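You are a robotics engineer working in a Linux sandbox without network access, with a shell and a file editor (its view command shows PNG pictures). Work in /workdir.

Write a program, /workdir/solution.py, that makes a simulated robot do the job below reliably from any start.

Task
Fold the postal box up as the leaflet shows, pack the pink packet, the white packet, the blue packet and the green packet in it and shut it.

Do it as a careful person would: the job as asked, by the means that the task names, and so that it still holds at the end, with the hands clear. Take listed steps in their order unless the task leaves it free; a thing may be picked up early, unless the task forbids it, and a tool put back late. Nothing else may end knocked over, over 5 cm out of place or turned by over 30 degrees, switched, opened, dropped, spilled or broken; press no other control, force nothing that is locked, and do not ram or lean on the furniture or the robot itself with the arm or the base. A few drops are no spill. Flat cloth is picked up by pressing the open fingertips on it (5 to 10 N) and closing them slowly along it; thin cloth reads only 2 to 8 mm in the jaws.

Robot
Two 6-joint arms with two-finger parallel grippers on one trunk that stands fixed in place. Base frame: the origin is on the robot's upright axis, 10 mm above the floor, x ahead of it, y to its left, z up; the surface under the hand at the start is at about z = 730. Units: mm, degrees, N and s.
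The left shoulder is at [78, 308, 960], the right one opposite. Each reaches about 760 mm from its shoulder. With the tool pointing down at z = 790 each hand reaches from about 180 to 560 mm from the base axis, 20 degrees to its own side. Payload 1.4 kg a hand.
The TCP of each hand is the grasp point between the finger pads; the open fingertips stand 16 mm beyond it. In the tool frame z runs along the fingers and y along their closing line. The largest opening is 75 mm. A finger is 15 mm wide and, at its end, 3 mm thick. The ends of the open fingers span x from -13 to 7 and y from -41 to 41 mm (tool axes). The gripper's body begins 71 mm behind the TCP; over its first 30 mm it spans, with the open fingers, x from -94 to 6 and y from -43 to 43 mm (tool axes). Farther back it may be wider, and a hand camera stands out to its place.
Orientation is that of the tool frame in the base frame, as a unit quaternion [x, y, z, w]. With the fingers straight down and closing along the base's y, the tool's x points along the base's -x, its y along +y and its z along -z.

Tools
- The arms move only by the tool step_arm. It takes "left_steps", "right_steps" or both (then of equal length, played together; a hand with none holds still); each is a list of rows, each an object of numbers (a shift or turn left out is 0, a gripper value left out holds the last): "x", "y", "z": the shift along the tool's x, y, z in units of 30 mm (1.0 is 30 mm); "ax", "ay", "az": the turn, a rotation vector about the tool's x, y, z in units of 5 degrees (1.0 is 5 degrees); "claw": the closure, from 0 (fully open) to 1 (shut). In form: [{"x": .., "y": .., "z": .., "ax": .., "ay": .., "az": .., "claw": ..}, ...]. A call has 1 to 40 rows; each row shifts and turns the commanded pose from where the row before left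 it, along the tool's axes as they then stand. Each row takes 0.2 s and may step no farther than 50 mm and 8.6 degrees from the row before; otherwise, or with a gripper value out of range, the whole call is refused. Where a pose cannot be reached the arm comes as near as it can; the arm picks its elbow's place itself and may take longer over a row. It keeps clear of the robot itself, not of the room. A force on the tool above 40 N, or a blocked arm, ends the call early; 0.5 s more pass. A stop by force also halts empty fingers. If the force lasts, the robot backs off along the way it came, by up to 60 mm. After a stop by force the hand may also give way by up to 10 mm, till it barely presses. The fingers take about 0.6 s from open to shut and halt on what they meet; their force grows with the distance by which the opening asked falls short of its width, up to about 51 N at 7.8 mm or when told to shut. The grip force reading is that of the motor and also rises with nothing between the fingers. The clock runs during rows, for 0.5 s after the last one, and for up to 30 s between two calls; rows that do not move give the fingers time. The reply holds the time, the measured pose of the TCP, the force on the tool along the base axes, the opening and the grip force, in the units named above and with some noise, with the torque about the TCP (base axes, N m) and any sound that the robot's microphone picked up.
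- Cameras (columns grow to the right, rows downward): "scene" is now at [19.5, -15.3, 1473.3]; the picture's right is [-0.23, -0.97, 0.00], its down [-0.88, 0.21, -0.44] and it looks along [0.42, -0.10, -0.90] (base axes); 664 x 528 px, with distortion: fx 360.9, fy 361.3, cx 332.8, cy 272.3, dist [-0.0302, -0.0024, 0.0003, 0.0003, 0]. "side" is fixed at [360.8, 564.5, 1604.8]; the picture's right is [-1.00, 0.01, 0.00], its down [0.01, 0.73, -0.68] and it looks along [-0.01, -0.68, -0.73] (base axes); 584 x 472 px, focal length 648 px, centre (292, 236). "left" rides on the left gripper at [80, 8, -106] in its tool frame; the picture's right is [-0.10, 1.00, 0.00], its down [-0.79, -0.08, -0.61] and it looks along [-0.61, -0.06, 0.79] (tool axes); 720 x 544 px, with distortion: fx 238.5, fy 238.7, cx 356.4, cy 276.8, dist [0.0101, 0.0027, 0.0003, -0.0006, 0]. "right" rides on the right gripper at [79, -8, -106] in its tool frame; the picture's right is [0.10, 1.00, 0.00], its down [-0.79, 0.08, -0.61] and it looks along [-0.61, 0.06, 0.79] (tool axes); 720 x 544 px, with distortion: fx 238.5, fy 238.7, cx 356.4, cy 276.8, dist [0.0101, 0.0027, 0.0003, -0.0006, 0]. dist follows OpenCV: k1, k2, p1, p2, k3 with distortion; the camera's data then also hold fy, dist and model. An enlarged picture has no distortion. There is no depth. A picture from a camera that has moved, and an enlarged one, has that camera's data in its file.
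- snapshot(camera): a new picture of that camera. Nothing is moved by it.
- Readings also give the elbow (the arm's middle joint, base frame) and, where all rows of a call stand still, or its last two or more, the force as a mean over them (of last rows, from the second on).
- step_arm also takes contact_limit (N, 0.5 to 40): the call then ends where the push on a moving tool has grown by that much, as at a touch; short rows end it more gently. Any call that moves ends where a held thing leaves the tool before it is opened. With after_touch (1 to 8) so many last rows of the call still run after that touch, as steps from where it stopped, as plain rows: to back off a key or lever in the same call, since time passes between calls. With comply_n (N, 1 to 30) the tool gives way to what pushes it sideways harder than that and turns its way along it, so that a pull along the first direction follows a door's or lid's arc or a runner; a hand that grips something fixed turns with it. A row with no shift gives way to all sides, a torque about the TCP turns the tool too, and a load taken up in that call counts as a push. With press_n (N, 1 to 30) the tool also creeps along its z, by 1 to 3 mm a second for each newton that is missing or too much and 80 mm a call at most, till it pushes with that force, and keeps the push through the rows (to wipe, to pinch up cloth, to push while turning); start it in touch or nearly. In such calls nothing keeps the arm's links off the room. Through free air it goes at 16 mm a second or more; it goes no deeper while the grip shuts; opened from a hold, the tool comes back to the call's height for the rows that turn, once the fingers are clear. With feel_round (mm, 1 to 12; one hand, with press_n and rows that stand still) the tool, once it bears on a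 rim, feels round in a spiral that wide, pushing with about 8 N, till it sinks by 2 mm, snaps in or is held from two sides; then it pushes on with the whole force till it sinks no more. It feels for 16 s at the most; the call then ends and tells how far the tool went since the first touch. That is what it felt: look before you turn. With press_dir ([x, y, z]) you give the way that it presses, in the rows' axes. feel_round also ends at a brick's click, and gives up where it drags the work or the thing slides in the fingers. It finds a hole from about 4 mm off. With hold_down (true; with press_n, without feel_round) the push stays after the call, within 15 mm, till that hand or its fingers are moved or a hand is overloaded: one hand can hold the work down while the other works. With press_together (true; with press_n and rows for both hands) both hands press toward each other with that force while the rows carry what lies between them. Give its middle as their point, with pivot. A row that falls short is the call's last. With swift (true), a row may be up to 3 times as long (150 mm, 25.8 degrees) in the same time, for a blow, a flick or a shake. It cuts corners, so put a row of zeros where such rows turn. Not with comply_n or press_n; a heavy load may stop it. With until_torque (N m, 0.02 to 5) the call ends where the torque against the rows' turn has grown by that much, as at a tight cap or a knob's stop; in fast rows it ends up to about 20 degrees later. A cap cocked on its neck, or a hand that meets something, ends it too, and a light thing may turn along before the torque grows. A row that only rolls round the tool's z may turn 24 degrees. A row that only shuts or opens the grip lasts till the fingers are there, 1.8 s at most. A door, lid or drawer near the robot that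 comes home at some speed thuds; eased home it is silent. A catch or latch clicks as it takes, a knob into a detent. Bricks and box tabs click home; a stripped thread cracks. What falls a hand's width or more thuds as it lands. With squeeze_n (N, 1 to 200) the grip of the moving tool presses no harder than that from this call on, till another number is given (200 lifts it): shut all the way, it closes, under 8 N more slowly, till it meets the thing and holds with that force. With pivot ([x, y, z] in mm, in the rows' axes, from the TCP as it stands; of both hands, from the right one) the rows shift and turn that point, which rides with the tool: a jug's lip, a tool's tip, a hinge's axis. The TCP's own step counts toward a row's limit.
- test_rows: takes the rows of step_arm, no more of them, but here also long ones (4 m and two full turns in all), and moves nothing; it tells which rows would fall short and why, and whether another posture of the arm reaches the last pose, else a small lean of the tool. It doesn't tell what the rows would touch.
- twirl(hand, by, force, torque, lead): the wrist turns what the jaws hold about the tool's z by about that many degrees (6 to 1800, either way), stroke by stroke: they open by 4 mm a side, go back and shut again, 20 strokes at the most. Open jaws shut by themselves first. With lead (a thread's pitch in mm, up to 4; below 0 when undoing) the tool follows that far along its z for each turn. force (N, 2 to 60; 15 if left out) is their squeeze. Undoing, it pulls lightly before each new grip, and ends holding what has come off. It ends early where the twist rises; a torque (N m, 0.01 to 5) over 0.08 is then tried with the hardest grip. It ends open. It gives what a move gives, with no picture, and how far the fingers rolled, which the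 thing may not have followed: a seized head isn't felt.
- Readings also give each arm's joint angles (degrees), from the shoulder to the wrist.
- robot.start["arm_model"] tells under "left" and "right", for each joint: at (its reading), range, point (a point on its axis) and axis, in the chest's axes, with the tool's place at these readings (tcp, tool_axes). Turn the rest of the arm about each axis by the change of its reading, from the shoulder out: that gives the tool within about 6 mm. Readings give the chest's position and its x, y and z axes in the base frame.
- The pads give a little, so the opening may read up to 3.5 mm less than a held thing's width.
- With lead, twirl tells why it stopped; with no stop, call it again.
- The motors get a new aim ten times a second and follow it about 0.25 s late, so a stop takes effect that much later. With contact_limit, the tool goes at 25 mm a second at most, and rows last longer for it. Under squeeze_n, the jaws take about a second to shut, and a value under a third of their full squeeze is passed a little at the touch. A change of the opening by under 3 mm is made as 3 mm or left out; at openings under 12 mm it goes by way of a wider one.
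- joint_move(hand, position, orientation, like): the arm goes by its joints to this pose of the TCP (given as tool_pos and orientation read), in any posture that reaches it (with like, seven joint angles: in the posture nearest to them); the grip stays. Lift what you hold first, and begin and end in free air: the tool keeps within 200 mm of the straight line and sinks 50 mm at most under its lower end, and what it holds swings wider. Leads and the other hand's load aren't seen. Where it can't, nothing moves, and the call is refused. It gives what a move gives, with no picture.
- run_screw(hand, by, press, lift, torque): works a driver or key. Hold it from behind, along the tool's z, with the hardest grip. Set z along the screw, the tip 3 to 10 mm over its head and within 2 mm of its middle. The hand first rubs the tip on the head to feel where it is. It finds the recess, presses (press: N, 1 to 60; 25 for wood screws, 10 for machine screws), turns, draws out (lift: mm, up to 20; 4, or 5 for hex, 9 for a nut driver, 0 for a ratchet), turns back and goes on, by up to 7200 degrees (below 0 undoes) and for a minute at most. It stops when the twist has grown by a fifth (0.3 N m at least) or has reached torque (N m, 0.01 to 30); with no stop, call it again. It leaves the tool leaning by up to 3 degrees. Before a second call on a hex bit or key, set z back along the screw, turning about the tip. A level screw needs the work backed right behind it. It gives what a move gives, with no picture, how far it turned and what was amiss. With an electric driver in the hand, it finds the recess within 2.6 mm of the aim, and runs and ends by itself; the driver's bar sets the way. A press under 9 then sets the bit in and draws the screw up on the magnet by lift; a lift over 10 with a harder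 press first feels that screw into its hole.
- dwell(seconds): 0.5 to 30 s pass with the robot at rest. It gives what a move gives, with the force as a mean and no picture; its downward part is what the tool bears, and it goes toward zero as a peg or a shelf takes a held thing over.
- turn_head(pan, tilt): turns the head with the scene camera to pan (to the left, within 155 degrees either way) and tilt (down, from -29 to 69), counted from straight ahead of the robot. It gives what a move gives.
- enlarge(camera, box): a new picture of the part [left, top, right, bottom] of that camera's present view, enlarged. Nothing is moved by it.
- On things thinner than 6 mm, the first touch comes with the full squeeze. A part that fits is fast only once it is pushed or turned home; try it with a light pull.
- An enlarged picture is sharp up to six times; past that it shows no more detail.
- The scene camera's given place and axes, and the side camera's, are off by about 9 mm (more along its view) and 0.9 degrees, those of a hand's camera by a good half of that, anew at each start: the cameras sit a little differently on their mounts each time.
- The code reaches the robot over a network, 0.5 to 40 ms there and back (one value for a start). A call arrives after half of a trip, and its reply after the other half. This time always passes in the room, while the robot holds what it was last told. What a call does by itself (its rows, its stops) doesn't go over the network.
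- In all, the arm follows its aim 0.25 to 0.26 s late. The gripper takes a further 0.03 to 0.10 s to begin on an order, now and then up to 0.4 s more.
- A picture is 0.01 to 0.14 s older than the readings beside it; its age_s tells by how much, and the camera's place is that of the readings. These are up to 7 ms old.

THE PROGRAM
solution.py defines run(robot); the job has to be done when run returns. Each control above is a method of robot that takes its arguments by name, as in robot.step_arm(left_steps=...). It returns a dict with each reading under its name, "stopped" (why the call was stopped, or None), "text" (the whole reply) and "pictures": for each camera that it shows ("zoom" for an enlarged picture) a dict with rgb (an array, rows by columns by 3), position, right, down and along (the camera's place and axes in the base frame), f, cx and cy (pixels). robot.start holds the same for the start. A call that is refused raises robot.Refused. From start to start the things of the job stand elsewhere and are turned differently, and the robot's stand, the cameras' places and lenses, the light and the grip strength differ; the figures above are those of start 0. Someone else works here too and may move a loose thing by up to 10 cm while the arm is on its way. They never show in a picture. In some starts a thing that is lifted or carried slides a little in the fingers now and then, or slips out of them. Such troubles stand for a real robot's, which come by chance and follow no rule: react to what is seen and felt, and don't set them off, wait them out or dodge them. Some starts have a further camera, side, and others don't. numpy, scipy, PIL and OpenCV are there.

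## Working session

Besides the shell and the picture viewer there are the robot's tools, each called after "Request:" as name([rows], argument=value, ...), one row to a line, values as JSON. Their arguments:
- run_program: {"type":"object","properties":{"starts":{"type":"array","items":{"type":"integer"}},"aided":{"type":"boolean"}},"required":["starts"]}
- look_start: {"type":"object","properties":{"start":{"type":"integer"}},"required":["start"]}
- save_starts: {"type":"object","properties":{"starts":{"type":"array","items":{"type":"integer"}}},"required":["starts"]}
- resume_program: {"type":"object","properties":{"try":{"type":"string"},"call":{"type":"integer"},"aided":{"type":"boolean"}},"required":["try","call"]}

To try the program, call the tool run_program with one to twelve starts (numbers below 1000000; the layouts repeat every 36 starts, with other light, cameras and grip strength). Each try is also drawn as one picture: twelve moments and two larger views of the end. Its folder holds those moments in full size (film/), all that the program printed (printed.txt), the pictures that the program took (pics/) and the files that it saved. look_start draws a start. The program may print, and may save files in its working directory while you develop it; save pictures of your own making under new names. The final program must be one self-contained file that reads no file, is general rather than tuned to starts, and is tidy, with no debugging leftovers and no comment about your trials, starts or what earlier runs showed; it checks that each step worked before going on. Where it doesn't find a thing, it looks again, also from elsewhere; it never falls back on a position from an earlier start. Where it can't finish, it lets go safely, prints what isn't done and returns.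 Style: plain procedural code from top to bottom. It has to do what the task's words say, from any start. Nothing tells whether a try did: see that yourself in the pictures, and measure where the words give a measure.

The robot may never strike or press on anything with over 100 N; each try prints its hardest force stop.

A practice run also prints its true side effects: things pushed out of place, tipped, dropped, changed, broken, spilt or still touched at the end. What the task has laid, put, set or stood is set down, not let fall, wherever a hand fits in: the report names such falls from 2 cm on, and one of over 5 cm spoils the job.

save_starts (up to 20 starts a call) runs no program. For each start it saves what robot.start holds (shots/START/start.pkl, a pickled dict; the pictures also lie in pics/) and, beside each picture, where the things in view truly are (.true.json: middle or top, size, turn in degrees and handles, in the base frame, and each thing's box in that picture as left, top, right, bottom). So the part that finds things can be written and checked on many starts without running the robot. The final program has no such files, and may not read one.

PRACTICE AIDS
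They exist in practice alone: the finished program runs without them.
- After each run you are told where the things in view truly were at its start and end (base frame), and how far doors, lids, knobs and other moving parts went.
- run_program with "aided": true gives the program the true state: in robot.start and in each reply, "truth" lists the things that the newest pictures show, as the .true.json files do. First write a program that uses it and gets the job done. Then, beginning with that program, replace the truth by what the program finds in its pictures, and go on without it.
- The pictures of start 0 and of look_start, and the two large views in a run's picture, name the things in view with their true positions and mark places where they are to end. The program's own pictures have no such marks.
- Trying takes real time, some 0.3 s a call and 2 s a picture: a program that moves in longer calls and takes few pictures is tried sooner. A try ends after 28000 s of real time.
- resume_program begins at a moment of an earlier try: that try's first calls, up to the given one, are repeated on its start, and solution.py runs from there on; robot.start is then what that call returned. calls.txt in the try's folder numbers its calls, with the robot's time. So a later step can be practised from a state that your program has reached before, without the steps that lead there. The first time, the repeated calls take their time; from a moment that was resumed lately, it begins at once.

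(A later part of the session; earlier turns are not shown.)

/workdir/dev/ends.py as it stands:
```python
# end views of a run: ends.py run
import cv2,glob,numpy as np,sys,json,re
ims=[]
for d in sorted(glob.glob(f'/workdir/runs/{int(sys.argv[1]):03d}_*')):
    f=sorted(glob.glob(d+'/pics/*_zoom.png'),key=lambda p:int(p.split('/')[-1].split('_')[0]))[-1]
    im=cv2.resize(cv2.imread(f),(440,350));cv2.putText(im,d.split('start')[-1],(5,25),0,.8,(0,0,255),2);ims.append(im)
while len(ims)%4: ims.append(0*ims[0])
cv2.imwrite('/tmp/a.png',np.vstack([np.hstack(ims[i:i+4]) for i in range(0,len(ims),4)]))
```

Request:
run_program(starts=[372,373,374,375,376,377,378,379,380,381,382,383], aided=true)

```text
start 372: the program ran to its end; ended at 2286 s after 1080 calls; force stops 0; side effects: none; picture: runs/139_start372/film.png
truly, at the start (base frame, mm): postal box middle [384.0, -5.0, 751.0], turned 130.0 degrees; packet middle [499.0, 366.0, 763.0], turned 20.0 degrees; postal box inside top [383.0, -7.0, 753.0], turned 130.0 degrees; packet middle [560.0, 291.0, 759.0], turned 94.0 degrees; packet middle [660.0, 144.0, 760.0], turned -8.0 degrees; packet middle [648.0, 254.0, 764.0], turned 132.0 degrees; postal box back wall middle [295.0, -80.0, 751.0], turned to -0.0 degrees (shut 90.0, open 0.0); postal box right back ear middle [212.0, 21.0, 751.0], turned to 0.0 degrees (shut 90.0, open 0.0); postal box lid middle [211.0, -150.0, 751.0], turned to 0.0 degrees (shut 90.0, open 0.0); postal box right side middle [301.0, 95.0, 751.0], turned to 0.0 degrees (shut 90.0, open 0.0); postal box right lid wing middle [131.0, -60.0, 751.0], turned to 0.0 degrees (shut 90.0, open 0.0); postal box left back ear middle [379.0, -179.0, 751.0], turned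 to 0.0 degrees (shut 90.0, open 0.0); postal box left side middle [468.0, -106.0, 751.0], turned to 0.0 degrees (shut 90.0, open 0.0); postal box left lid wing middle [286.0, -245.0, 751.0], turned to 0.0 degrees (shut 90.0, open 0.0); postal box front wall middle [473.0, 69.0, 751.0], turned to -0.0 degrees (shut 90.0, open 0.0); postal box lid flap middle [129.0, -218.0, 751.0], turned to 0.0 degrees (shut 90.0, open 0.0)
truly, at the end (base frame, mm): postal box middle [540.0, 66.0, 751.0], turned 139.0 degrees; packet middle [519.0, 115.0, 766.0], turned -40.0 degrees; postal box inside top [539.0, 65.0, 753.0], turned 139.0 degrees; packet middle [461.0, 68.0, 762.0], turned -40.0 degrees; packet middle [548.0, -3.0, 763.0], turned -43.0 degrees; packet middle [595.0, 49.0, 767.0], turned 140.0 degrees; plywood divider middle [98.0, -687.0, 808.0], turned -126.0 degrees; plywood divider middle [76.0, -718.0, 808.0], turned -126.0 degrees; plywood divider middle [54.0, -749.0, 808.0], turned -126.0 degrees; postal box leaflet middle [585.0, -334.0, 882.0], turned -141.0 degrees; divider holder middle [54.0, -749.0, 762.0], turned -126.0 degrees; plywood divider middle [31.0, -780.0, 808.0], turned -126.0 degrees
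truly, parts that move: postal box back wall turns from 90 (shut) to 0 (open) degrees: -0 at the start, -3.3 to 90.5 on the way, 87.5 at the end; postal box right back ear turns from 90 (shut) to 0 (open) degrees: 0 at the start, -5.9 to 156.6 on the way, 89.4 at the end; postal box lid turns from 90 (shut) to 0 (open) degrees: 0 at the start, -1.4 to 94.7 on the way, 94.7 at the end; postal box right side turns from 90 (shut) to 0 (open) degrees: 0 at the start, 0 to 137.4 on the way, 89.8 at the end; postal box right lid wing turns from 90 (shut) to 0 (open) degrees: 0 at the start, 0 to 172 on the way, 91.4 at the end; postal box left back ear turns from 90 (shut) to 0 (open) degrees: 0 at the start, -4.7 to 159.1 on the way, 89.8 at the end; postal box left side turns from 90 (shut) to 0 (open) degrees: 0 at the start, 0 to 136.8 on the way, 89.4 at the end; postal box left lid wing turns from 90 (shut) to 0 (open) degrees: 0 at the start, 0 to 172 on the way, 90.3 at the end

start 373: the program ran to its end; ended at 2299 s after 1077 calls; force stops 0; side effects: none; picture: runs/139_start373/film.png
truly, at the start (base frame, mm): postal box middle [302.0, -118.0, 744.0], turned 142.0 degrees; packet middle [433.0, 180.0, 756.0], turned -145.0 degrees; postal box inside top [301.0, -119.0, 746.0], turned 142.0 degrees; packet middle [535.0, 95.0, 752.0], turned -155.0 degrees; packet middle [638.0, 7.0, 753.0], turned 125.0 degrees; packet middle [565.0, -122.0, 757.0], turned -13.0 degrees; postal box left side middle [405.0, -198.0, 744.0], turned to 0.0 degrees (shut 90.0, open 0.0); postal box left back ear middle [334.0, -289.0, 744.0], turned to 0.0 degrees (shut 90.0, open 0.0); postal box back wall middle [231.0, -209.0, 744.0], turned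 to -0.0 degrees (shut 90.0, open 0.0); postal box left front ear middle [477.0, -105.0, 744.0], turned to -0.0 degrees (shut 90.0, open 0.0); postal box front wall middle [373.0, -26.0, 744.0], turned to -0.0 degrees (shut 90.0, open 0.0); postal box wall top middle [390.0, -4.0, 744.0], turned to -0.0 degrees (shut 90.0, open 0.0); postal box inner wall middle [406.0, 17.0, 744.0], turned to 0.0 degrees (shut 90.0, open 0.0); postal box right side middle [199.0, -37.0, 744.0], turned to 0.0 degrees (shut 90.0, open 0.0); postal box left lid wing middle [257.0, -373.0, 744.0], turned to 0.0 degrees (shut 90.0, open 0.0); postal box lid middle [163.0, -296.0, 744.0], turned to 0.0 degrees (shut 90.0, open 0.0)
truly, at the end (base frame, mm): postal box middle [435.0, 15.0, 744.0], turned 163.0 degrees; packet middle [400.0, 53.0, 759.0], turned 163.0 degrees; postal box inside top [435.0, 14.0, 746.0], turned 163.0 degrees; packet middle [376.0, -11.0, 755.0], turned 163.0 degrees; packet middle [484.0, 28.0, 756.0], turned 164.0 degrees; packet middle [468.0, -46.0, 760.0], turned -19.0 degrees; postal box leaflet middle [550.0, -390.0, 875.0], turned -139.0 degrees
truly, parts that move: postal box left side turns from 90 (shut) to 0 (open) degrees: 0 at the start, 0 to 137.5 on the way, 89.6 at the end; postal box left back ear turns from 90 (shut) to 0 (open) degrees: 0 at the start, -6.1 to 159.2 on the way, 89.7 at the end; postal box back wall turns from 90 (shut) to 0 (open) degrees: -0 at the start, -1.2 to 90.5 on the way, 87.5 at the end; postal box left front ear turns from 90 (shut) to 0 (open) degrees: -0 at the start, -6.1 to 147.2 on the way, 89.6 at the end; postal box front wall turns from 90 (shut) to 0 (open) degrees: -0 at the start, -0.6 to 90.9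 on the way, 89.5 at the end; postal box wall top turns from 90 (shut) to 0 (open) degrees: -0 at the start, -0 to 96.6 on the way, 79.2 at the end; postal box inner wall turns from 90 (shut) to 0 (open) degrees: 0 at the start, -0.1 to 110 on the way, 99.8 at the end; postal box right side turns from 90 (shut) to 0 (open) degrees: 0 at the start, 0 to 138.6 on the way, 90.8 at the end

start 374: the program ran to its end; ended at 2412 s after 1138 calls; force stops 1, the hardest at 40 N; side effects: none; picture: runs/139_start374/film.png
truly, at the start (base frame, mm): postal box middle [380.0, -173.0, 751.0], turned 145.0 degrees; packet middle [517.0, 187.0, 763.0], turned -162.0 degrees; postal box inside top [379.0, -174.0, 753.0], turned 145.0 degrees; packet middle [606.0, 260.0, 759.0], turned 172.0 degrees; packet middle [618.0, 116.0, 760.0], turned -74.0 degrees; packet middle [652.0, -1.0, 764.0], turned -48.0 degrees; postal box right side middle [273.0, -98.0, 751.0], turned to 0.0 degrees (shut 90.0, open 0.0); postal box right back ear middle [207.0, -192.0, 751.0], turned to 0.0 degrees (shut 90.0, open 0.0); postal box right front ear middle [341.0, -2.0, 751.0], turned to -0.0 degrees (shut 90.0, open 0.0); postal box back wall middle [313.0, -268.0, 751.0], turned to -0.0 degrees (shut 90.0, open 0.0); postal box front wall middle [447.0, -78.0, 751.0], turned to -0.0 degrees (shut 90.0, open 0.0); postal box wall top middle [463.0, -56.0, 751.0], turned to -0.0 degrees (shut 90.0, open 0.0); postal box inner wall middle [478.0, -34.0, 751.0], turned to 0.0 degrees (shut 90.0, open 0.0); postal box right lid wing middle [149.0, -291.0, 751.0], turned to 0.0 degrees (shut 90.0, open 0.0); postal box lid middle [250.0, -358.0, 751.0], turned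 to 0.0 degrees (shut 90.0, open 0.0); postal box left side middle [487.0, -248.0, 751.0], turned to 0.0 degrees (shut 90.0, open 0.0)
truly, at the end (base frame, mm): postal box middle [460.0, 32.0, 751.0], turned 161.0 degrees; packet middle [426.0, 69.0, 766.0], turned 161.0 degrees; postal box inside top [460.0, 30.0, 753.0], turned 161.0 degrees; packet middle [507.0, 41.0, 762.0], turned 160.0 degrees; packet middle [401.0, 6.0, 763.0], turned -18.0 degrees; packet middle [489.0, -28.0, 767.0], turned -21.0 degrees; postal box leaflet middle [553.0, -446.0, 883.0], turned -134.0 degrees; plywood divider middle [-26.0, -735.0, 808.0], turned -135.0 degrees
truly, parts that move: postal box right side turns from 90 (shut) to 0 (open) degrees: 0 at the start, 0 to 140.4 on the way, 89.9 at the end; postal box right back ear turns from 90 (shut) to 0 (open) degrees: 0 at the start, -12.3 to 156.5 on the way, 89.4 at the end; postal box right front ear turns from 90 (shut) to 0 (open) degrees: -0 at the start, -12.3 to 146.8 on the way, 89.6 at the end; postal box back wall turns from 90 (shut) to 0 (open) degrees: -0 at the start, -1.5 to 90.5 on the way, 87.4 at the end; postal box front wall turns from 90 (shut) to 0 (open) degrees: -0 at the start, -0.3 to 93.8 on the way, 89.5 at the end; postal box wall top turns from 90 (shut) to 0 (open) degrees: -0 at the start, -0.1 to 106.2 on the way, 81.1 at the end; postal box inner wall turns from 90 (shut) to 0 (open) degrees: 0 at the start, -0.1 to 106.7 on the way, 98 at the end; postal box right lid wing turns from 90 (shut) to 0 (open) degrees: 0 at the start, 0 to 172 on the way, 89.3 at the end

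start 375: the program ran to its end; ended at 2558 s after 1204 calls; force stops 0; side effects: none; picture: runs/139_start375/film.png
truly, at the start (base frame, mm): postal box middle [442.0, -260.0, 745.0], turned -168.0 degrees; packet middle [287.0, 184.0, 756.0], turned 170.0 degrees; postal box inside top [443.0, -262.0, 746.0], turned -168.0 degrees; packet middle [412.0, 109.0, 753.0], turned 137.0 degrees; packet middle [617.0, 105.0, 754.0], turned -92.0 degrees; packet middle [512.0, 67.0, 757.0], turned 83.0 degrees; link lead middle [330.0, 422.0, 747.0]; postal box right front ear middle [289.0, -174.0, 745.0], turned to -0.0 degrees (shut 90.0, open 0.0); postal box front wall middle [417.0, -147.0, 745.0], turned to -0.0 degrees (shut 90.0, open 0.0); postal box wall top middle [411.0, -120.0, 745.0], turned to -0.0 degrees (shut 90.0, open 0.0); postal box right side middle [315.0, -288.0, 745.0], turned to 0.0 degrees (shut 90.0, open 0.0); postal box inner wall middle [406.0, -94.0, 745.0], turned to 0.0 degrees (shut 90.0, open 0.0); link plug middle [430.0, 460.0, 750.0], turned -83.0 degrees; link lead middle [343.0, 308.0, 747.0]; link plug middle [436.0, 408.0, 750.0], turned -83.0 degrees; link plug middle [444.0, 346.0, 750.0], turned -83.0 degrees
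truly, at the end (base frame, mm): postal box middle [433.0, 8.0, 745.0], turned 165.0 degrees; packet middle [401.0, 42.0, 760.0], turned 166.0 degrees; postal box inside top [433.0, 6.0, 746.0], turned 165.0 degrees; packet middle [486.0, 16.0, 756.0], turned 164.0 degrees; packet middle [385.0, -25.0, 757.0], turned 168.0 degrees; packet middle [469.0, -48.0, 761.0], turned 165.0 degrees; link lead middle [330.0, 422.0, 747.0]; link plug middle [430.0, 460.0, 750.0], turned -83.0 degrees; link plug middle [436.0, 408.0, 750.0], turned -83.0 degrees; link lead middle [343.0, 308.0, 747.0]; link plug middle [444.0, 346.0, 750.0], turned -83.0 degrees; link plug middle [450.0, 294.0, 750.0], turned -83.0 degrees
truly, parts that move: postal box right front ear turns from 90 (shut) to 0 (open) degrees: -0 at the start, -7.6 to 147.4 on the way, 89.6 at the end; postal box front wall turns from 90 (shut) to 0 (open) degrees: -0 at the start, -0.2 to 91.8 on the way, 89.5 at the end; postal box wall top turns from 90 (shut) to 0 (open) degrees: -0 at the start, -0.4 to 91.6 on the way, 78.4 at the end; postal box right side turns from 90 (shut) to 0 (open) degrees: 0 at the start, 0 to 138.2 on the way, 90.4 at the end; postal box inner wall turns from 90 (shut) to 0 (open) degrees: 0 at the start, -0.4 to 109.6 on the way, 100.6 at the end; postal box left front ear turns from 90 (shut) to 0 (open) degrees: -0 at the start, -4.9 to 148.5 on the way, 89.6 at the end; postal box right back ear turns from 90 (shut) to 0 (open) degrees: 0 at the start, -7.6 to 155.3 on the way, 89.4 at the end; postal box back wall turns from 90 (shut) to 0 (open) degrees: -0 at the start, -0.6 to 90.5 on the way, 87.5 at the end

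start 376: the program ran to its end; ended at 2382 s after 1120 calls; force stops 0; side effects: none; picture: runs/139_start376/film.png
truly, at the start (base frame, mm): postal box middle [444.0, -130.0, 744.0], turned 110.0 degrees; packet middle [674.0, 49.0, 756.0], turned -99.0 degrees; postal box inside top [443.0, -130.0, 746.0], turned 110.0 degrees; packet middle [516.0, 140.0, 752.0], turned 153.0 degrees; packet middle [631.0, 129.0, 753.0], turned 35.0 degrees; packet middle [607.0, 228.0, 757.0], turned 1.0 degrees; postal box back wall middle [335.0, -170.0, 744.0], turned to -0.0 degrees (shut 90.0, open 0.0); postal box left back ear middle [381.0, -292.0, 744.0], turned to 0.0 degrees (shut 90.0, open 0.0); postal box right back ear middle [291.0, -47.0, 744.0], turned to 0.0 degrees (shut 90.0, open 0.0); postal box lid middle [232.0, -208.0, 744.0], turned to 0.0 degrees (shut 90.0, open 0.0); postal box left side middle [489.0, -252.0, 744.0], turned to 0.0 degrees (shut 90.0, open 0.0); postal box right side middle [399.0, -7.0, 744.0], turned to 0.0 degrees (shut 90.0, open 0.0); postal box left lid wing middle [271.0, -322.0, 744.0], turned to 0.0 degrees (shut 90.0, open 0.0); postal box right lid wing middle [187.0, -96.0, 744.0], turned to 0.0 degrees (shut 90.0, open 0.0); postal box front wall middle [553.0, -90.0, 744.0], turned to -0.0 degrees (shut 90.0, open 0.0); postal box wall top middle [578.0, -80.0, 744.0], turned to -0.0 degrees (shut 90.0, open 0.0)
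truly, at the end (base frame, mm): postal box middle [446.0, -121.0, 744.0], turned 140.0 degrees; packet middle [382.0, -124.0, 759.0], turned 140.0 degrees; postal box inside top [445.0, -122.0, 746.0], turned 140.0 degrees; packet middle [496.0, -130.0, 755.0], turned 140.0 degrees; packet middle [451.0, -182.0, 756.0], turned -40.0 degrees; packet middle [432.0, -75.0, 760.0], turned -40.0 degrees; postal box left back ear middle [450.0, -240.0, 768.0], turned to 89.4 degrees (shut 90.0, open 0.0); postal box back wall middle [386.0, -192.0, 768.0], turned to 87.5 degrees (shut 90.0, open 0.0)
truly, parts that move: postal box back wall turns from 90 (shut) to 0 (open) degrees: -0 at the start, -1.2 to 90.5 on the way, 87.5 at the end; postal box left back ear turns from 90 (shut) to 0 (open) degrees: 0 at the start, -6.7 to 156.7 on the way, 89.4 at the end; postal box right back ear turns from 90 (shut) to 0 (open) degrees: 0 at the start, -8.1 to 156.7 on the way, 89.4 at the end; postal box lid turns from 90 (shut) to 0 (open) degrees: 0 at the start, -0.7 to 94.7 on the way, 94.7 at the end; postal box left side turns from 90 (shut) to 0 (open) degrees: 0 at the start, 0 to 137.7 on the way, 89.7 at the end; postal box right side turns from 90 (shut) to 0 (open) degrees: 0 at the start, 0 to 138.4 on the way, 89.6 at the end; postal box left lid wing turns from 90 (shut) to 0 (open) degrees: 0 at the start, 0 to 172 on the way, 89.6 at the end; postal box right lid wing turns from 90 (shut) to 0 (open) degrees: 0 at the start, 0 to 172 on the way, 93 at the end

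start 377: the program ran to its end; ended at 2482 s after 1181 calls; force stops 0; side effects: none; picture: runs/139_start377/film.png
truly, at the start (base frame, mm): postal box middle [397.0, -237.0, 738.0], turned 110.0 degrees; packet middle [580.0, 79.0, 750.0], turned 35.0 degrees; postal box inside top [396.0, -238.0, 740.0], turned 110.0 degrees; packet middle [470.0, 22.0, 746.0], turned -46.0 degrees; packet middle [695.0, -110.0, 747.0], turned -172.0 degrees; packet middle [707.0, 33.0, 751.0], turned -35.0 degrees; postal box back wall middle [288.0, -277.0, 738.0], turned to -0.0 degrees (shut 90.0, open 0.0); postal box right back ear middle [244.0, -154.0, 738.0], turned to 0.0 degrees (shut 90.0, open 0.0); postal box right side middle [352.0, -114.0, 738.0], turned to 0.0 degrees (shut 90.0, open 0.0); postal box lid middle [185.0, -315.0, 738.0], turned to 0.0 degrees (shut 90.0, open 0.0); postal box left back ear middle [334.0, -399.0, 738.0], turned to 0.0 degrees (shut 90.0, open 0.0); postal box left side middle [442.0, -360.0, 738.0], turned to 0.0 degrees (shut 90.0, open 0.0); postal box right lid wing middle [140.0, -202.0, 738.0], turned to 0.0 degrees (shut 90.0, open 0.0); postal box front wall middle [506.0, -197.0, 738.0], turned to -0.0 degrees (shut 90.0, open 0.0); postal box left lid wing middle [223.0, -429.0, 738.0], turned to 0.0 degrees (shut 90.0, open 0.0); postal box right front ear middle [463.0, -74.0, 738.0], turned to -0.0 degrees (shut 90.0, open 0.0)
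truly, at the end (base frame, mm): postal box middle [500.0, -1.0, 738.0], turned 146.0 degrees; packet middle [431.0, -9.0, 753.0], turned -33.0 degrees; postal box inside top [499.0, -2.0, 740.0], turned 146.0 degrees; packet middle [475.0, 38.0, 749.0], turned -36.0 degrees; packet middle [550.0, -10.0, 750.0], turned 148.0 degrees; packet middle [510.0, -65.0, 754.0], turned -34.0 degrees; postal box leaflet middle [616.0, -437.0, 869.0], turned -137.0 degrees
truly, parts that move: postal box back wall turns from 90 (shut) to 0 (open) degrees: -0 at the start, -1.1 to 90.5 on the way, 87.4 at the end; postal box right back ear turns from 90 (shut) to 0 (open) degrees: 0 at the start, -7.8 to 156.7 on the way, 89.4 at the end; postal box right side turns from 90 (shut) to 0 (open) degrees: 0 at the start, 0 to 138.3 on the way, 89.6 at the end; postal box lid turns from 90 (shut) to 0 (open) degrees: 0 at the start, -1.8 to 94.7 on the way, 94.7 at the end; postal box left back ear turns from 90 (shut) to 0 (open) degrees: 0 at the start, -10 to 155.2 on the way, 89.5 at the end; postal box left side turns from 90 (shut) to 0 (open) degrees: 0 at the start, 0 to 139.3 on the way, 89.2 at the end; postal box right lid wing turns from 90 (shut) to 0 (open) degrees: 0 at the start, 0 to 172 on the way, 93.7 at the end; postal box front wall turns from 90 (shut) to 0 (open) degrees: -0 at the start, -0.1 to 90.6 on the way, 89.5 at the end

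start 378: the program ran to its end; ended at 2249 s after 1072 calls; force stops 0; side effects: none; picture: runs/139_start378/film.png
truly, at the start (base frame, mm): postal box middle [422.0, -133.0, 736.0], turned 136.0 degrees; packet middle [666.0, 305.0, 747.0], turned -129.0 degrees; postal box inside top [420.0, -134.0, 737.0], turned 136.0 degrees; packet middle [537.0, 151.0, 744.0], turned 118.0 degrees; packet middle [604.0, 209.0, 745.0], turned 44.0 degrees; packet middle [671.0, 77.0, 748.0], turned 52.0 degrees; postal box right back ear middle [248.0, -124.0, 736.0], turned to 0.0 degrees (shut 90.0, open 0.0); postal box right side middle [328.0, -42.0, 736.0], turned to 0.0 degrees (shut 90.0, open 0.0); postal box back wall middle [341.0, -216.0, 736.0], turned to -0.0 degrees (shut 90.0, open 0.0); postal box right lid wing middle [175.0, -213.0, 736.0], turned to 0.0 degrees (shut 90.0, open 0.0); postal box right front ear middle [411.0, 42.0, 736.0], turned to -0.0 degrees (shut 90.0, open 0.0); postal box lid middle [263.0, -295.0, 736.0], turned to 0.0 degrees (shut 90.0, open 0.0); postal box front wall middle [503.0, -50.0, 736.0], turned to -0.0 degrees (shut 90.0, open 0.0); postal box left back ear middle [434.0, -307.0, 736.0], turned to 0.0 degrees (shut 90.0, open 0.0); postal box left side middle [515.0, -225.0, 736.0], turned to 0.0 degrees (shut 90.0, open 0.0); postal box wall top middle [522.0, -31.0, 736.0], turned to -0.0 degrees (shut 90.0, open 0.0)
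truly, at the end (base frame, mm): postal box middle [437.0, 18.0, 736.0], turned 168.0 degrees; packet middle [390.0, -19.0, 750.0], turned 168.0 degrees; postal box inside top [437.0, 16.0, 737.0], turned 168.0 degrees; packet middle [395.0, 51.0, 747.0], turned 168.0 degrees; packet middle [468.0, -37.0, 748.0], turned -10.0 degrees; packet middle [487.0, 29.0, 751.0], turned -15.0 degrees; plywood divider middle [99.0, -713.0, 793.0], turned -129.0 degrees; plywood divider middle [76.0, -742.0, 793.0], turned -129.0 degrees; plywood divider middle [52.0, -772.0, 793.0], turned -129.0 degrees
truly, parts that move: postal box right back ear turns from 90 (shut) to 0 (open) degrees: 0 at the start, -7 to 157 on the way, 89.4 at the end; postal box right side turns from 90 (shut) to 0 (open) degrees: 0 at the start, 0 to 137.9 on the way, 90 at the end; postal box back wall turns from 90 (shut) to 0 (open) degrees: -0 at the start, -4.3 to 90.5 on the way, 87.4 at the end; postal box right lid wing turns from 90 (shut) to 0 (open) degrees: 0 at the start, 0 to 172 on the way, 93.5 at the end; postal box right front ear turns from 90 (shut) to 0 (open) degrees: -0 at the start, -7 to 146.5 on the way, 89.6 at the end; postal box lid turns from 90 (shut) to 0 (open) degrees: 0 at the start, -1.5 to 94.7 on the way, 94.7 at the end; postal box front wall turns from 90 (shut) to 0 (open) degrees: -0 at the start, -0.8 to 90.9 on the way, 89.5 at the end; postal box left back ear turns from 90 (shut) to 0 (open) degrees: 0 at the start, -5.8 to 156.9 on the way, 89.7 at the end

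start 379: the program ran to its end; ended at 2391 s after 1103 calls; force stops 0; side effects: none; picture: runs/139_start379/film.png
truly, at the start (base frame, mm): postal box middle [373.0, -213.0, 739.0], turned 130.0 degrees; packet middle [735.0, -134.0, 751.0], turned 23.0 degrees; postal box inside top [371.0, -214.0, 741.0], turned 130.0 degrees; packet middle [649.0, -251.0, 747.0], turned -62.0 degrees; packet middle [525.0, 7.0, 748.0], turned -152.0 degrees; packet middle [640.0, -54.0, 752.0], turned 49.0 degrees; postal box back wall middle [284.0, -288.0, 739.0], turned to -0.0 degrees (shut 90.0, open 0.0); postal box right side middle [289.0, -113.0, 739.0], turned to 0.0 degrees (shut 90.0, open 0.0); postal box right back ear middle [201.0, -187.0, 739.0], turned to 0.0 degrees (shut 90.0, open 0.0); postal box left side middle [457.0, -313.0, 739.0], turned to 0.0 degrees (shut 90.0, open 0.0); postal box front wall middle [461.0, -139.0, 739.0], turned to -0.0 degrees (shut 90.0, open 0.0); postal box left back ear middle [368.0, -387.0, 739.0], turned to 0.0 degrees (shut 90.0, open 0.0); postal box lid middle [199.0, -359.0, 739.0], turned to 0.0 degrees (shut 90.0, open 0.0); postal box wall top middle [482.0, -121.0, 739.0], turned to -0.0 degrees (shut 90.0, open 0.0); postal box right front ear middle [379.0, -38.0, 739.0], turned to -0.0 degrees (shut 90.0, open 0.0); postal box right lid wing middle [119.0, -268.0, 739.0], turned to 0.0 degrees (shut 90.0, open 0.0)
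truly, at the end (base frame, mm): postal box middle [416.0, -168.0, 739.0], turned 153.0 degrees; packet middle [394.0, -124.0, 754.0], turned -28.0 degrees; postal box inside top [415.0, -169.0, 741.0], turned 153.0 degrees; packet middle [464.0, -166.0, 750.0], turned -30.0 degrees; packet middle [355.0, -187.0, 751.0], turned 152.0 degrees; packet middle [435.0, -231.0, 755.0], turned -28.0 degrees; postal box leaflet middle [534.0, -545.0, 871.0], turned -149.0 degrees; postal box back wall middle [373.0, -250.0, 764.0], turned to 87.5 degrees (shut 90.0, open 0.0); postal box left back ear middle [446.0, -283.0, 764.0], turned to 89.7 degrees (shut 90.0, open 0.0); postal box right back ear middle [305.0, -210.0, 764.0], turned to 89.4 degrees (shut 90.0, open 0.0); postal box lid middle [413.0, -174.0, 784.0], turned to 94.6 degrees (shut 90.0, open 0.0)
truly, parts that move: postal box back wall turns from 90 (shut) to 0 (open) degrees: -0 at the start, -0.2 to 90.5 on the way, 87.5 at the end; postal box right side turns from 90 (shut) to 0 (open) degrees: 0 at the start, 0 to 138.5 on the way, 89.6 at the end; postal box right back ear turns from 90 (shut) to 0 (open) degrees: 0 at the start, -8.2 to 156.1 on the way, 89.4 at the end; postal box left side turns from 90 (shut) to 0 (open) degrees: 0 at the start, 0 to 137.3 on the way, 89.6 at the end; postal box front wall turns from 90 (shut) to 0 (open) degrees: -0 at the start, -0.1 to 94.6 on the way, 89.5 at the end; postal box left back ear turns from 90 (shut) to 0 (open) degrees: 0 at the start, -5.9 to 157.6 on the way, 89.7 at the end; postal box lid turns from 90 (shut) to 0 (open) degrees: 0 at the start, -1.4 to 94.7 on the way, 94.6 at the end; postal box wall top turns from 90 (shut) to 0 (open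) degrees: -0 at the start, -0 to 97.3 on the way, 79.3 at the end

start 380: the program ran to its end; ended at 2567 s after 1210 calls; force stops 0; side effects: none; picture: runs/139_start380/film.png
truly, at the start (base frame, mm): postal box middle [524.0, -50.0, 750.0], turned 127.0 degrees; packet middle [617.0, 361.0, 761.0], turned -163.0 degrees; postal box inside top [523.0, -51.0, 751.0], turned 127.0 degrees; packet middle [498.0, 195.0, 758.0], turned 49.0 degrees; packet middle [673.0, 246.0, 759.0], turned -139.0 degrees; packet middle [742.0, 85.0, 762.0], turned 173.0 degrees; postal box right lid wing middle [269.0, -94.0, 750.0], turned to 0.0 degrees (shut 90.0, open 0.0); postal box right back ear middle [353.0, -17.0, 750.0], turned to 0.0 degrees (shut 90.0, open 0.0); postal box lid middle [344.0, -188.0, 750.0], turned to 0.0 degrees (shut 90.0, open 0.0); postal box back wall middle [432.0, -121.0, 750.0], turned to -0.0 degrees (shut 90.0, open 0.0); postal box right side middle [445.0, 53.0, 750.0], turned to 0.0 degrees (shut 90.0, open 0.0); postal box lid flap middle [260.0, -252.0, 750.0], turned to 0.0 degrees (shut 90.0, open 0.0); postal box right front ear middle [538.0, 125.0, 750.0], turned to -0.0 degrees (shut 90.0, open 0.0); postal box left lid wing middle [415.0, -286.0, 750.0], turned to 0.0 degrees (shut 90.0, open 0.0); postal box left back ear middle [512.0, -224.0, 750.0], turned to 0.0 degrees (shut 90.0, open 0.0); postal box left side middle [604.0, -154.0, 750.0], turned to 0.0 degrees (shut 90.0, open 0.0)
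truly, at the end (base frame, mm): postal box middle [512.0, 55.0, 750.0], turned 160.0 degrees; packet middle [479.0, 92.0, 764.0], turned 157.0 degrees; postal box inside top [511.0, 53.0, 751.0], turned 160.0 degrees; packet middle [450.0, 29.0, 761.0], turned -21.0 degrees; packet middle [559.0, 59.0, 762.0], turned 159.0 degrees; packet middle [542.0, -8.0, 765.0], turned 160.0 degrees; plywood divider middle [131.0, -702.0, 807.0], turned -130.0 degrees; plywood divider middle [107.0, -731.0, 807.0], turned -130.0 degrees; plywood divider middle [82.0, -760.0, 807.0], turned -130.0 degrees
truly, parts that move: postal box right lid wing turns from 90 (shut) to 0 (open) degrees: 0 at the start, 0 to 170.6 on the way, 88.8 at the end; postal box right back ear turns from 90 (shut) to 0 (open) degrees: 0 at the start, -5.3 to 156.9 on the way, 89.5 at the end; postal box lid turns from 90 (shut) to 0 (open) degrees: 0 at the start, -1.5 to 94.7 on the way, 94.7 at the end; postal box back wall turns from 90 (shut) to 0 (open) degrees: -0 at the start, -0.4 to 90.5 on the way, 87.6 at the end; postal box right side turns from 90 (shut) to 0 (open) degrees: 0 at the start, 0 to 137 on the way, 89.6 at the end; postal box lid flap turns from 90 (shut) to 0 (open) degrees: 0 at the start, 0 to 118.1 on the way, 85 at the end; postal box right front ear turns from 90 (shut) to 0 (open) degrees: -0 at the start, -5.3 to 146.7 on the way, 89.6 at the end; postal box left lid wing turns from 90 (shut) to 0 (open) degrees: 0 at the start, 0 to 171.6 on the way, 87.8 at the end

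start 381: the program ran to its end; ended at 2501 s after 1227 calls; force stops 0; side effects: none; picture: runs/139_start381/film.png
truly, at the start (base frame, mm): postal box middle [535.0, -253.0, 743.0], turned 170.0 degrees; packet middle [427.0, 64.0, 754.0], turned -11.0 degrees; postal box inside top [535.0, -254.0, 744.0], turned 170.0 degrees; packet middle [367.0, -35.0, 751.0], turned -180.0 degrees; packet middle [420.0, 196.0, 752.0], turned 166.0 degrees; packet middle [547.0, 131.0, 755.0], turned 139.0 degrees; link lead middle [380.0, 399.0, 745.0]; link plug middle [481.0, 435.0, 748.0], turned -84.0 degrees; link plug middle [486.0, 384.0, 748.0], turned -84.0 degrees; postal box right side middle [407.0, -229.0, 743.0], turned to 0.0 degrees (shut 90.0, open 0.0); postal box right front ear middle [428.0, -114.0, 743.0], turned to -0.0 degrees (shut 90.0, open 0.0); link lead middle [391.0, 285.0, 745.0]; link plug middle [493.0, 321.0, 748.0], turned -84.0 degrees; postal box right back ear middle [386.0, -343.0, 743.0], turned to 0.0 degrees (shut 90.0, open 0.0); link plug middle [498.0, 269.0, 748.0], turned -84.0 degrees; postal box front wall middle [556.0, -139.0, 743.0], turned to -0.0 degrees (shut 90.0, open 0.0)
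truly, at the end (base frame, mm): postal box middle [393.0, -43.0, 743.0], turned 166.0 degrees; packet middle [356.0, -7.0, 758.0], turned -15.0 degrees; postal box inside top [392.0, -45.0, 744.0], turned 166.0 degrees; packet middle [435.0, -33.0, 754.0], turned 167.0 degrees; packet middle [340.0, -75.0, 755.0], turned 166.0 degrees; packet middle [425.0, -97.0, 759.0], turned 166.0 degrees; link lead middle [380.0, 399.0, 745.0]; link plug middle [481.0, 435.0, 748.0], turned -84.0 degrees; link lead middle [391.0, 285.0, 745.0]; link plug middle [486.0, 384.0, 748.0], turned -84.0 degrees; link plug middle [493.0, 321.0, 748.0], turned -84.0 degrees
truly, parts that move: postal box right side turns from 90 (shut) to 0 (open) degrees: 0 at the start, 0 to 138.1 on the way, 89.6 at the end; postal box right front ear turns from 90 (shut) to 0 (open) degrees: -0 at the start, -7.5 to 145.6 on the way, 89.6 at the end; postal box right back ear turns from 90 (shut) to 0 (open) degrees: 0 at the start, -7.5 to 157.2 on the way, 89.4 at the end; postal box front wall turns from 90 (shut) to 0 (open) degrees: -0 at the start, -0.1 to 93.5 on the way, 89.5 at the end; postal box wall top turns from 90 (shut) to 0 (open) degrees: -0 at the start, -0.7 to 99.1 on the way, 79.8 at the end; postal box inner wall turns from 90 (shut) to 0 (open) degrees: 0 at the start, 0 to 109.6 on the way, 99.2 at the end; postal box back wall turns from 90 (shut) to 0 (open) degrees: -0 at the start, -0.3 to 90.5 on the way, 87.6 at the end; postal box right lid wing turns from 90 (shut) to 0 (open) degrees: 0 at the start, -0.1 to 172 on the way, 90.8 at the end

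start 382: the program ran to its end; ended at 2520 s after 1156 calls; force stops 1, the hardest at 40 N; side effects: none; picture: runs/139_start382/film.png
truly, at the start (base frame, mm): postal box middle [337.0, -284.0, 733.0], turned 129.0 degrees; packet middle [571.0, 21.0, 745.0], turned -54.0 degrees; postal box inside top [335.0, -285.0, 735.0], turned 129.0 degrees; packet middle [449.0, -28.0, 741.0], turned 18.0 degrees; packet middle [696.0, -99.0, 742.0], turned 148.0 degrees; packet middle [620.0, 141.0, 746.0], turned 165.0 degrees; postal box right side middle [254.0, -183.0, 733.0], turned to 0.0 degrees (shut 90.0, open 0.0); postal box right front ear middle [345.0, -109.0, 733.0], turned to -0.0 degrees (shut 90.0, open 0.0); postal box front wall middle [427.0, -211.0, 733.0], turned to -0.0 degrees (shut 90.0, open 0.0); postal box right back ear middle [165.0, -256.0, 733.0], turned to 0.0 degrees (shut 90.0, open 0.0); postal box wall top middle [448.0, -194.0, 733.0], turned to -0.0 degrees (shut 90.0, open 0.0); postal box inner wall middle [469.0, -177.0, 733.0], turned to 0.0 degrees (shut 90.0, open 0.0); postal box back wall middle [247.0, -358.0, 733.0], turned to -0.0 degrees (shut 90.0, open 0.0); postal box left side middle [419.0, -386.0, 733.0], turned to 0.0 degrees (shut 90.0, open 0.0); postal box right lid wing middle [83.0, -336.0, 733.0], turned to 0.0 degrees (shut 90.0, open 0.0); postal box left front ear middle [510.0, -311.0, 733.0], turned to -0.0 degrees (shut 90.0, open 0.0)
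truly, at the end (base frame, mm): postal box middle [408.0, -60.0, 733.0], turned 166.0 degrees; packet middle [353.0, -94.0, 748.0], turned -12.0 degrees; postal box inside top [408.0, -61.0, 735.0], turned 166.0 degrees; packet middle [365.0, -26.0, 744.0], turned -14.0 degrees; packet middle [462.0, -46.0, 745.0], turned 172.0 degrees; packet middle [446.0, -113.0, 749.0], turned 166.0 degrees; postal box leaflet middle [443.0, -557.0, 864.0], turned -144.0 degrees
truly, parts that move: postal box right side turns from 90 (shut) to 0 (open) degrees: 0 at the start, 0 to 138.2 on the way, 90.5 at the end; postal box right front ear turns from 90 (shut) to 0 (open) degrees: -0 at the start, -7.6 to 145.6 on the way, 89.6 at the end; postal box front wall turns from 90 (shut) to 0 (open) degrees: -0 at the start, -0.1 to 93.4 on the way, 89.5 at the end; postal box right back ear turns from 90 (shut) to 0 (open) degrees: 0 at the start, -7.6 to 160.6 on the way, 89.5 at the end; postal box wall top turns from 90 (shut) to 0 (open) degrees: -0 at the start, -0 to 97.3 on the way, 79.1 at the end; postal box inner wall turns from 90 (shut) to 0 (open) degrees: 0 at the start, -0.2 to 110 on the way, 99.9 at the end; postal box back wall turns from 90 (shut) to 0 (open) degrees: -0 at the start, -1 to 90.5 on the way, 87.7 at the end; postal box left side turns from 90 (shut) to 0 (open) degrees: 0 at the start, 0 to 136.1 on the way, 89.4 at the end

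start 383: the program ran to its end; ended at 2395 s after 1123 calls; force stops 0; side effects: none; picture: runs/139_start383/film.png
truly, at the start (base frame, mm): postal box middle [322.0, -225.0, 741.0], turned 96.0 degrees; packet middle [668.0, 9.0, 753.0], turned 146.0 degrees; postal box inside top [320.0, -225.0, 743.0], turned 96.0 degrees; packet middle [460.0, 20.0, 750.0], turned -98.0 degrees; packet middle [552.0, -52.0, 751.0], turned 20.0 degrees; packet middle [660.0, -213.0, 754.0], turned -30.0 degrees; postal box back wall middle [207.0, -237.0, 741.0], turned to -0.0 degrees (shut 90.0, open 0.0); postal box left side middle [335.0, -355.0, 741.0], turned to 0.0 degrees (shut 90.0, open 0.0); postal box front wall middle [437.0, -213.0, 741.0], turned to -0.0 degrees (shut 90.0, open 0.0); postal box right side middle [308.0, -95.0, 741.0], turned to 0.0 degrees (shut 90.0, open 0.0); postal box left back ear middle [221.0, -366.0, 741.0], turned to 0.0 degrees (shut 90.0, open 0.0); postal box wall top middle [464.0, -210.0, 741.0], turned to -0.0 degrees (shut 90.0, open 0.0); postal box left front ear middle [452.0, -343.0, 741.0], turned to -0.0 degrees (shut 90.0, open 0.0); postal box right back ear middle [194.0, -107.0, 741.0], turned to 0.0 degrees (shut 90.0, open 0.0); postal box inner wall middle [491.0, -207.0, 741.0], turned to -0.0 degrees (shut 90.0, open 0.0); postal box right front ear middle [425.0, -83.0, 741.0], turned to 0.0 degrees (shut 90.0, open 0.0)
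truly, at the end (base frame, mm): postal box middle [458.0, -33.0, 741.0], turned 155.0 degrees; packet middle [427.0, 10.0, 756.0], turned 154.0 degrees; postal box inside top [457.0, -35.0, 743.0], turned 155.0 degrees; packet middle [398.0, -53.0, 753.0], turned -24.0 degrees; packet middle [503.0, -31.0, 754.0], turned -27.0 degrees; packet middle [486.0, -98.0, 757.0], turned -24.0 degrees; postal box leaflet middle [490.0, -568.0, 873.0], turned -140.0 degrees
truly, parts that move: postal box back wall turns from 90 (shut) to 0 (open) degrees: -0 at the start, -3.2 to 90.5 on the way, 87.4 at the end; postal box left side turns from 90 (shut) to 0 (open) degrees: 0 at the start, 0 to 137.5 on the way, 89.6 at the end; postal box front wall turns from 90 (shut) to 0 (open) degrees: -0 at the start, -0.3 to 90.8 on the way, 89.5 at the end; postal box right side turns from 90 (shut) to 0 (open) degrees: 0 at the start, 0 to 138.8 on the way, 89.7 at the end; postal box left back ear turns from 90 (shut) to 0 (open) degrees: 0 at the start, -6.1 to 156.7 on the way, 89.7 at the end; postal box wall top turns from 90 (shut) to 0 (open) degrees: -0 at the start, -1.1 to 97 on the way, 80 at the end; postal box left front ear turns from 90 (shut) to 0 (open) degrees: -0 at the start, -6.1 to 147.4 on the way, 89.6 at the end; postal box right back ear turns from 90 (shut) to 0 (open) degrees: 0 at the start, -8.9 to 156.7 on the way, 89.4 at the end
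```

```bash
cat /tmp/bash_jobs.1000/355e07c2c7f1/stdout; cd /workdir; cp -r src dev/src_139; dev/an 139; python3 dev/ends.py 139
```

```text
0 95 s place 6 tow 6 aside 5 draw 0 low push16 push22 lead26 | ok ['9']
1 87 s place 4 tow 4 aside 2 draw 0 low push21 push24 push26 | ok ['9']
2 194 s place 9 tow 9 aside 3 draw 0 low push7 lead22 lift33 | ok ['9']
3 119 s place 9 tow 9 aside 3 draw 0 low push8 lead26 push34 | ok ['9']
4 62 s place 5 tow 4 aside 2 draw 0 low push20 lead26 push29 | ok ['9']
5 88 s place 8 tow 8 aside 2 draw 0 low push8 lead22 roll29 | ok ['9']
6 178 s place 9 tow 8 aside 4 draw 0 low push20 lead25 lead26 | ok ['9']
7 90 s place 6 tow 6 aside 3 draw 0 low push24 push26 roll36 | ok ['9']
8 189 s place 8 tow 7 aside 3 draw 0 low lead20 push21 roll27 | ok ['9']
9 103 s place 3 tow 3 aside 1 draw 0 low push18 push22 lead26 | ok ['9']
10 62 s place 6 tow 6 aside 2 draw 0 low push17 lead19 push29 | ok ['9']
11 160 s place 6 tow 5 aside 3 draw 0 low roll18 push29 lead40 | ok ['9']
12 94 s place 6 tow 6 aside 0 draw 0 low push17 push22 lead26 | ok ['9']
13 210 s place 12 tow 11 aside 4 draw 0 low push10 push10 lead26 | ok ['9']
14 132 s place 9 tow 8 aside 1 draw 0 low push23 lead24 roll39 | ok ['9']
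15 74 s place 5 tow 5 aside 1 draw 0 low push24 push24 push24 | ok ['9']
16 90 s place 8 tow 6 aside 1 draw 1 low push13 lead24 lead28 | ok ['9']
17 115 s place 7 tow 6 aside 3 draw 0 low push18 lead26 push32 | ok ['9']
18 105 s place 6 tow 5 aside 0 draw 0 low lead26 push29 shut41 | ok ['9']
19 79 s place 7 tow 6 aside 1 draw 0 low push7 push25 lead26 | ok ['9']
20 77 s place 7 tow 5 aside 1 draw 0 low lift26 push26 roll36 | ok ['9']
21 151 s place 7 tow 5 aside 3 draw 0 low lift22 lift22 push24 | ok ['9']
22 192 s place 5 tow 4 aside 2 draw 0 low push4 lead19 roll26 | ok ['9']
23 157 s place 7 tow 6 aside 2 draw 0 low push18 lead26 push29 | ok ['9']
24 237 s place 9 tow 9 aside 5 draw 0 low push20 lead26 push32 | ok ['9']
25 229 s place 5 tow 4 aside 1 draw 0 low push0 push11 lead20 | ok ['9']
32 226 s place 5 tow 5 aside 2 draw 0 low push12 push20 lead26 | ok ['9']
33 390 s place 7 tow 7 aside 6 draw 0 low push20 push26 lead26 | ok ['9']
34 261 s place 3 tow 3 aside 1 draw 0 low push24 lead26 push28 | ok ['9']
35 144 s place 4 tow 3 aside 1 draw 0 low roll25 push29 lead38 | ok ['9']
139 372 OK | 0:li6ni8to1 1:to1le1 2:le1 3:pu1 4:to1le1 5:li2to1pu1le1ro1se1 6:li9ni4to1 7:le1pu1 8:gr4 9:sh1 flap40/86@1071 flap40/85@1080 RW108/91@1080
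139 373 OK | 0:li5ni5as1gr1to1 1:as2gr2to1le1 2:le1 3:pu1 4:to1pu1 5:to1li2pu1le1ro1se2 6:as1gr1to2li9ni4 7:le1pu1 8:gr5to1fe1 9:sh1 RW108/88@1077
139 374 OK | 0:li6ni5 1:to1le1 2:to1le1 3:pu1 4:as1gr1to1le1 5:as1gr1to2li1pu2le1ro1se2 F40@482 6:li9ni7to2 7:le1as1gr1to1pu1 8:gr5fe1 9:sh1 flap53/86@1129 flap53/85@1138 RW110/89@1138
139 375 OK | 0:li8ni5 1:pu1 2:le1 3:to1pu1 4:pu1 5:li2to2pu1as1gr1le1ro1se2 6:to2li13ni6 7:le1pu1 8:gr4to2 9:sh1 flap55/86@1195 flap55/85@1204 RW109/90@1204 LW49/89@1204
139 376 OK | 0:li6ni5 1:to1le1 2:pu1 3:pu1 4:as1gr1to1le1 5:to1li2pu1le1ro1se2 6:li9ni6to3 RW110/94@842 7:le1pu1 8:as1gr5to2dr1 9:sh1 flap57/85@1111 flap57/85@1120 RW109/93@1120
139 377 OK | 0:li7ni5 1:le1pu1 2:le1 3:le1pu1 4:as1gr1to1le1 5:as1gr1to1li2pu1le1ro1se2 6:to1li11ni6 7:le1pu1 8:gr5fe1 9:sh1 flap50/87@1172 flap50/85@1181
139 378 OK | 0:li6ni6 1:to1le1 2:to1le1 3:le1 4:to1le1 5:li2pu1to1le1ro1se1 meet@537 6:li11ni4to1 7:le1pu1 8:gr5to1fe1 9:sh1 flap59/86@1063 flap59/85@1072
139 379 OK | 0:li6ni5as1gr1to1 1:to1pu1 2:as1gr1to1le1 3:pu1 4:pu1 5:to1li1pu1le1ro1se3 6:to1li9ni6 7:le1to1pu1 8:gr5fe1 9:sh1
139 380 OK | 0:li7ni6 1:to2pu2 2:pu1 3:pu1 4:as1gr1to1le1 5:li1pu1le1ro2to1se2ra1 6:li11ni6to1 7:le1pu1 8:gr6fe2 9:sh1 flap49/85@1201 flap49/85@1210
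139 381 OK | 0:li11ni6to2 place-4.7@217 place-8.8@236 1:as1gr1to1pu1 2:pu1 3:pu1 4:le1 5:li1pu1as1gr1to1le1ro1se1 6:to2li11ni6 7:le1pu1 8:gr5 grip0.0@1125 9:sh1 flap64/86@1218 flap64/85@1227
139 382 OK | 0:li7ni5 F40@232 1:as1gr1to1le1 2:pu1 3:pu1 4:pu1 5:to3li1as1gr1pu1le1ro1se1 6:li9ni6to1 7:le1dr1as1gr1to1pu1 place-11.9@929 8:to2gr5fe1 9:sh1 flap61/86@1147 flap61/85@1156 RW107/91@1156
139 383 OK | 0:li6ni5 1:as2gr2to1le1pu1 2:le1 3:le1pu1 4:as1gr1to1le1 5:li2pu1le1ro1se3 6:li9ni5to1 7:le1to1pu1 8:gr4 9:sh1 flap54/86@1114 flap54/85@1123 RW109/89@1123
```

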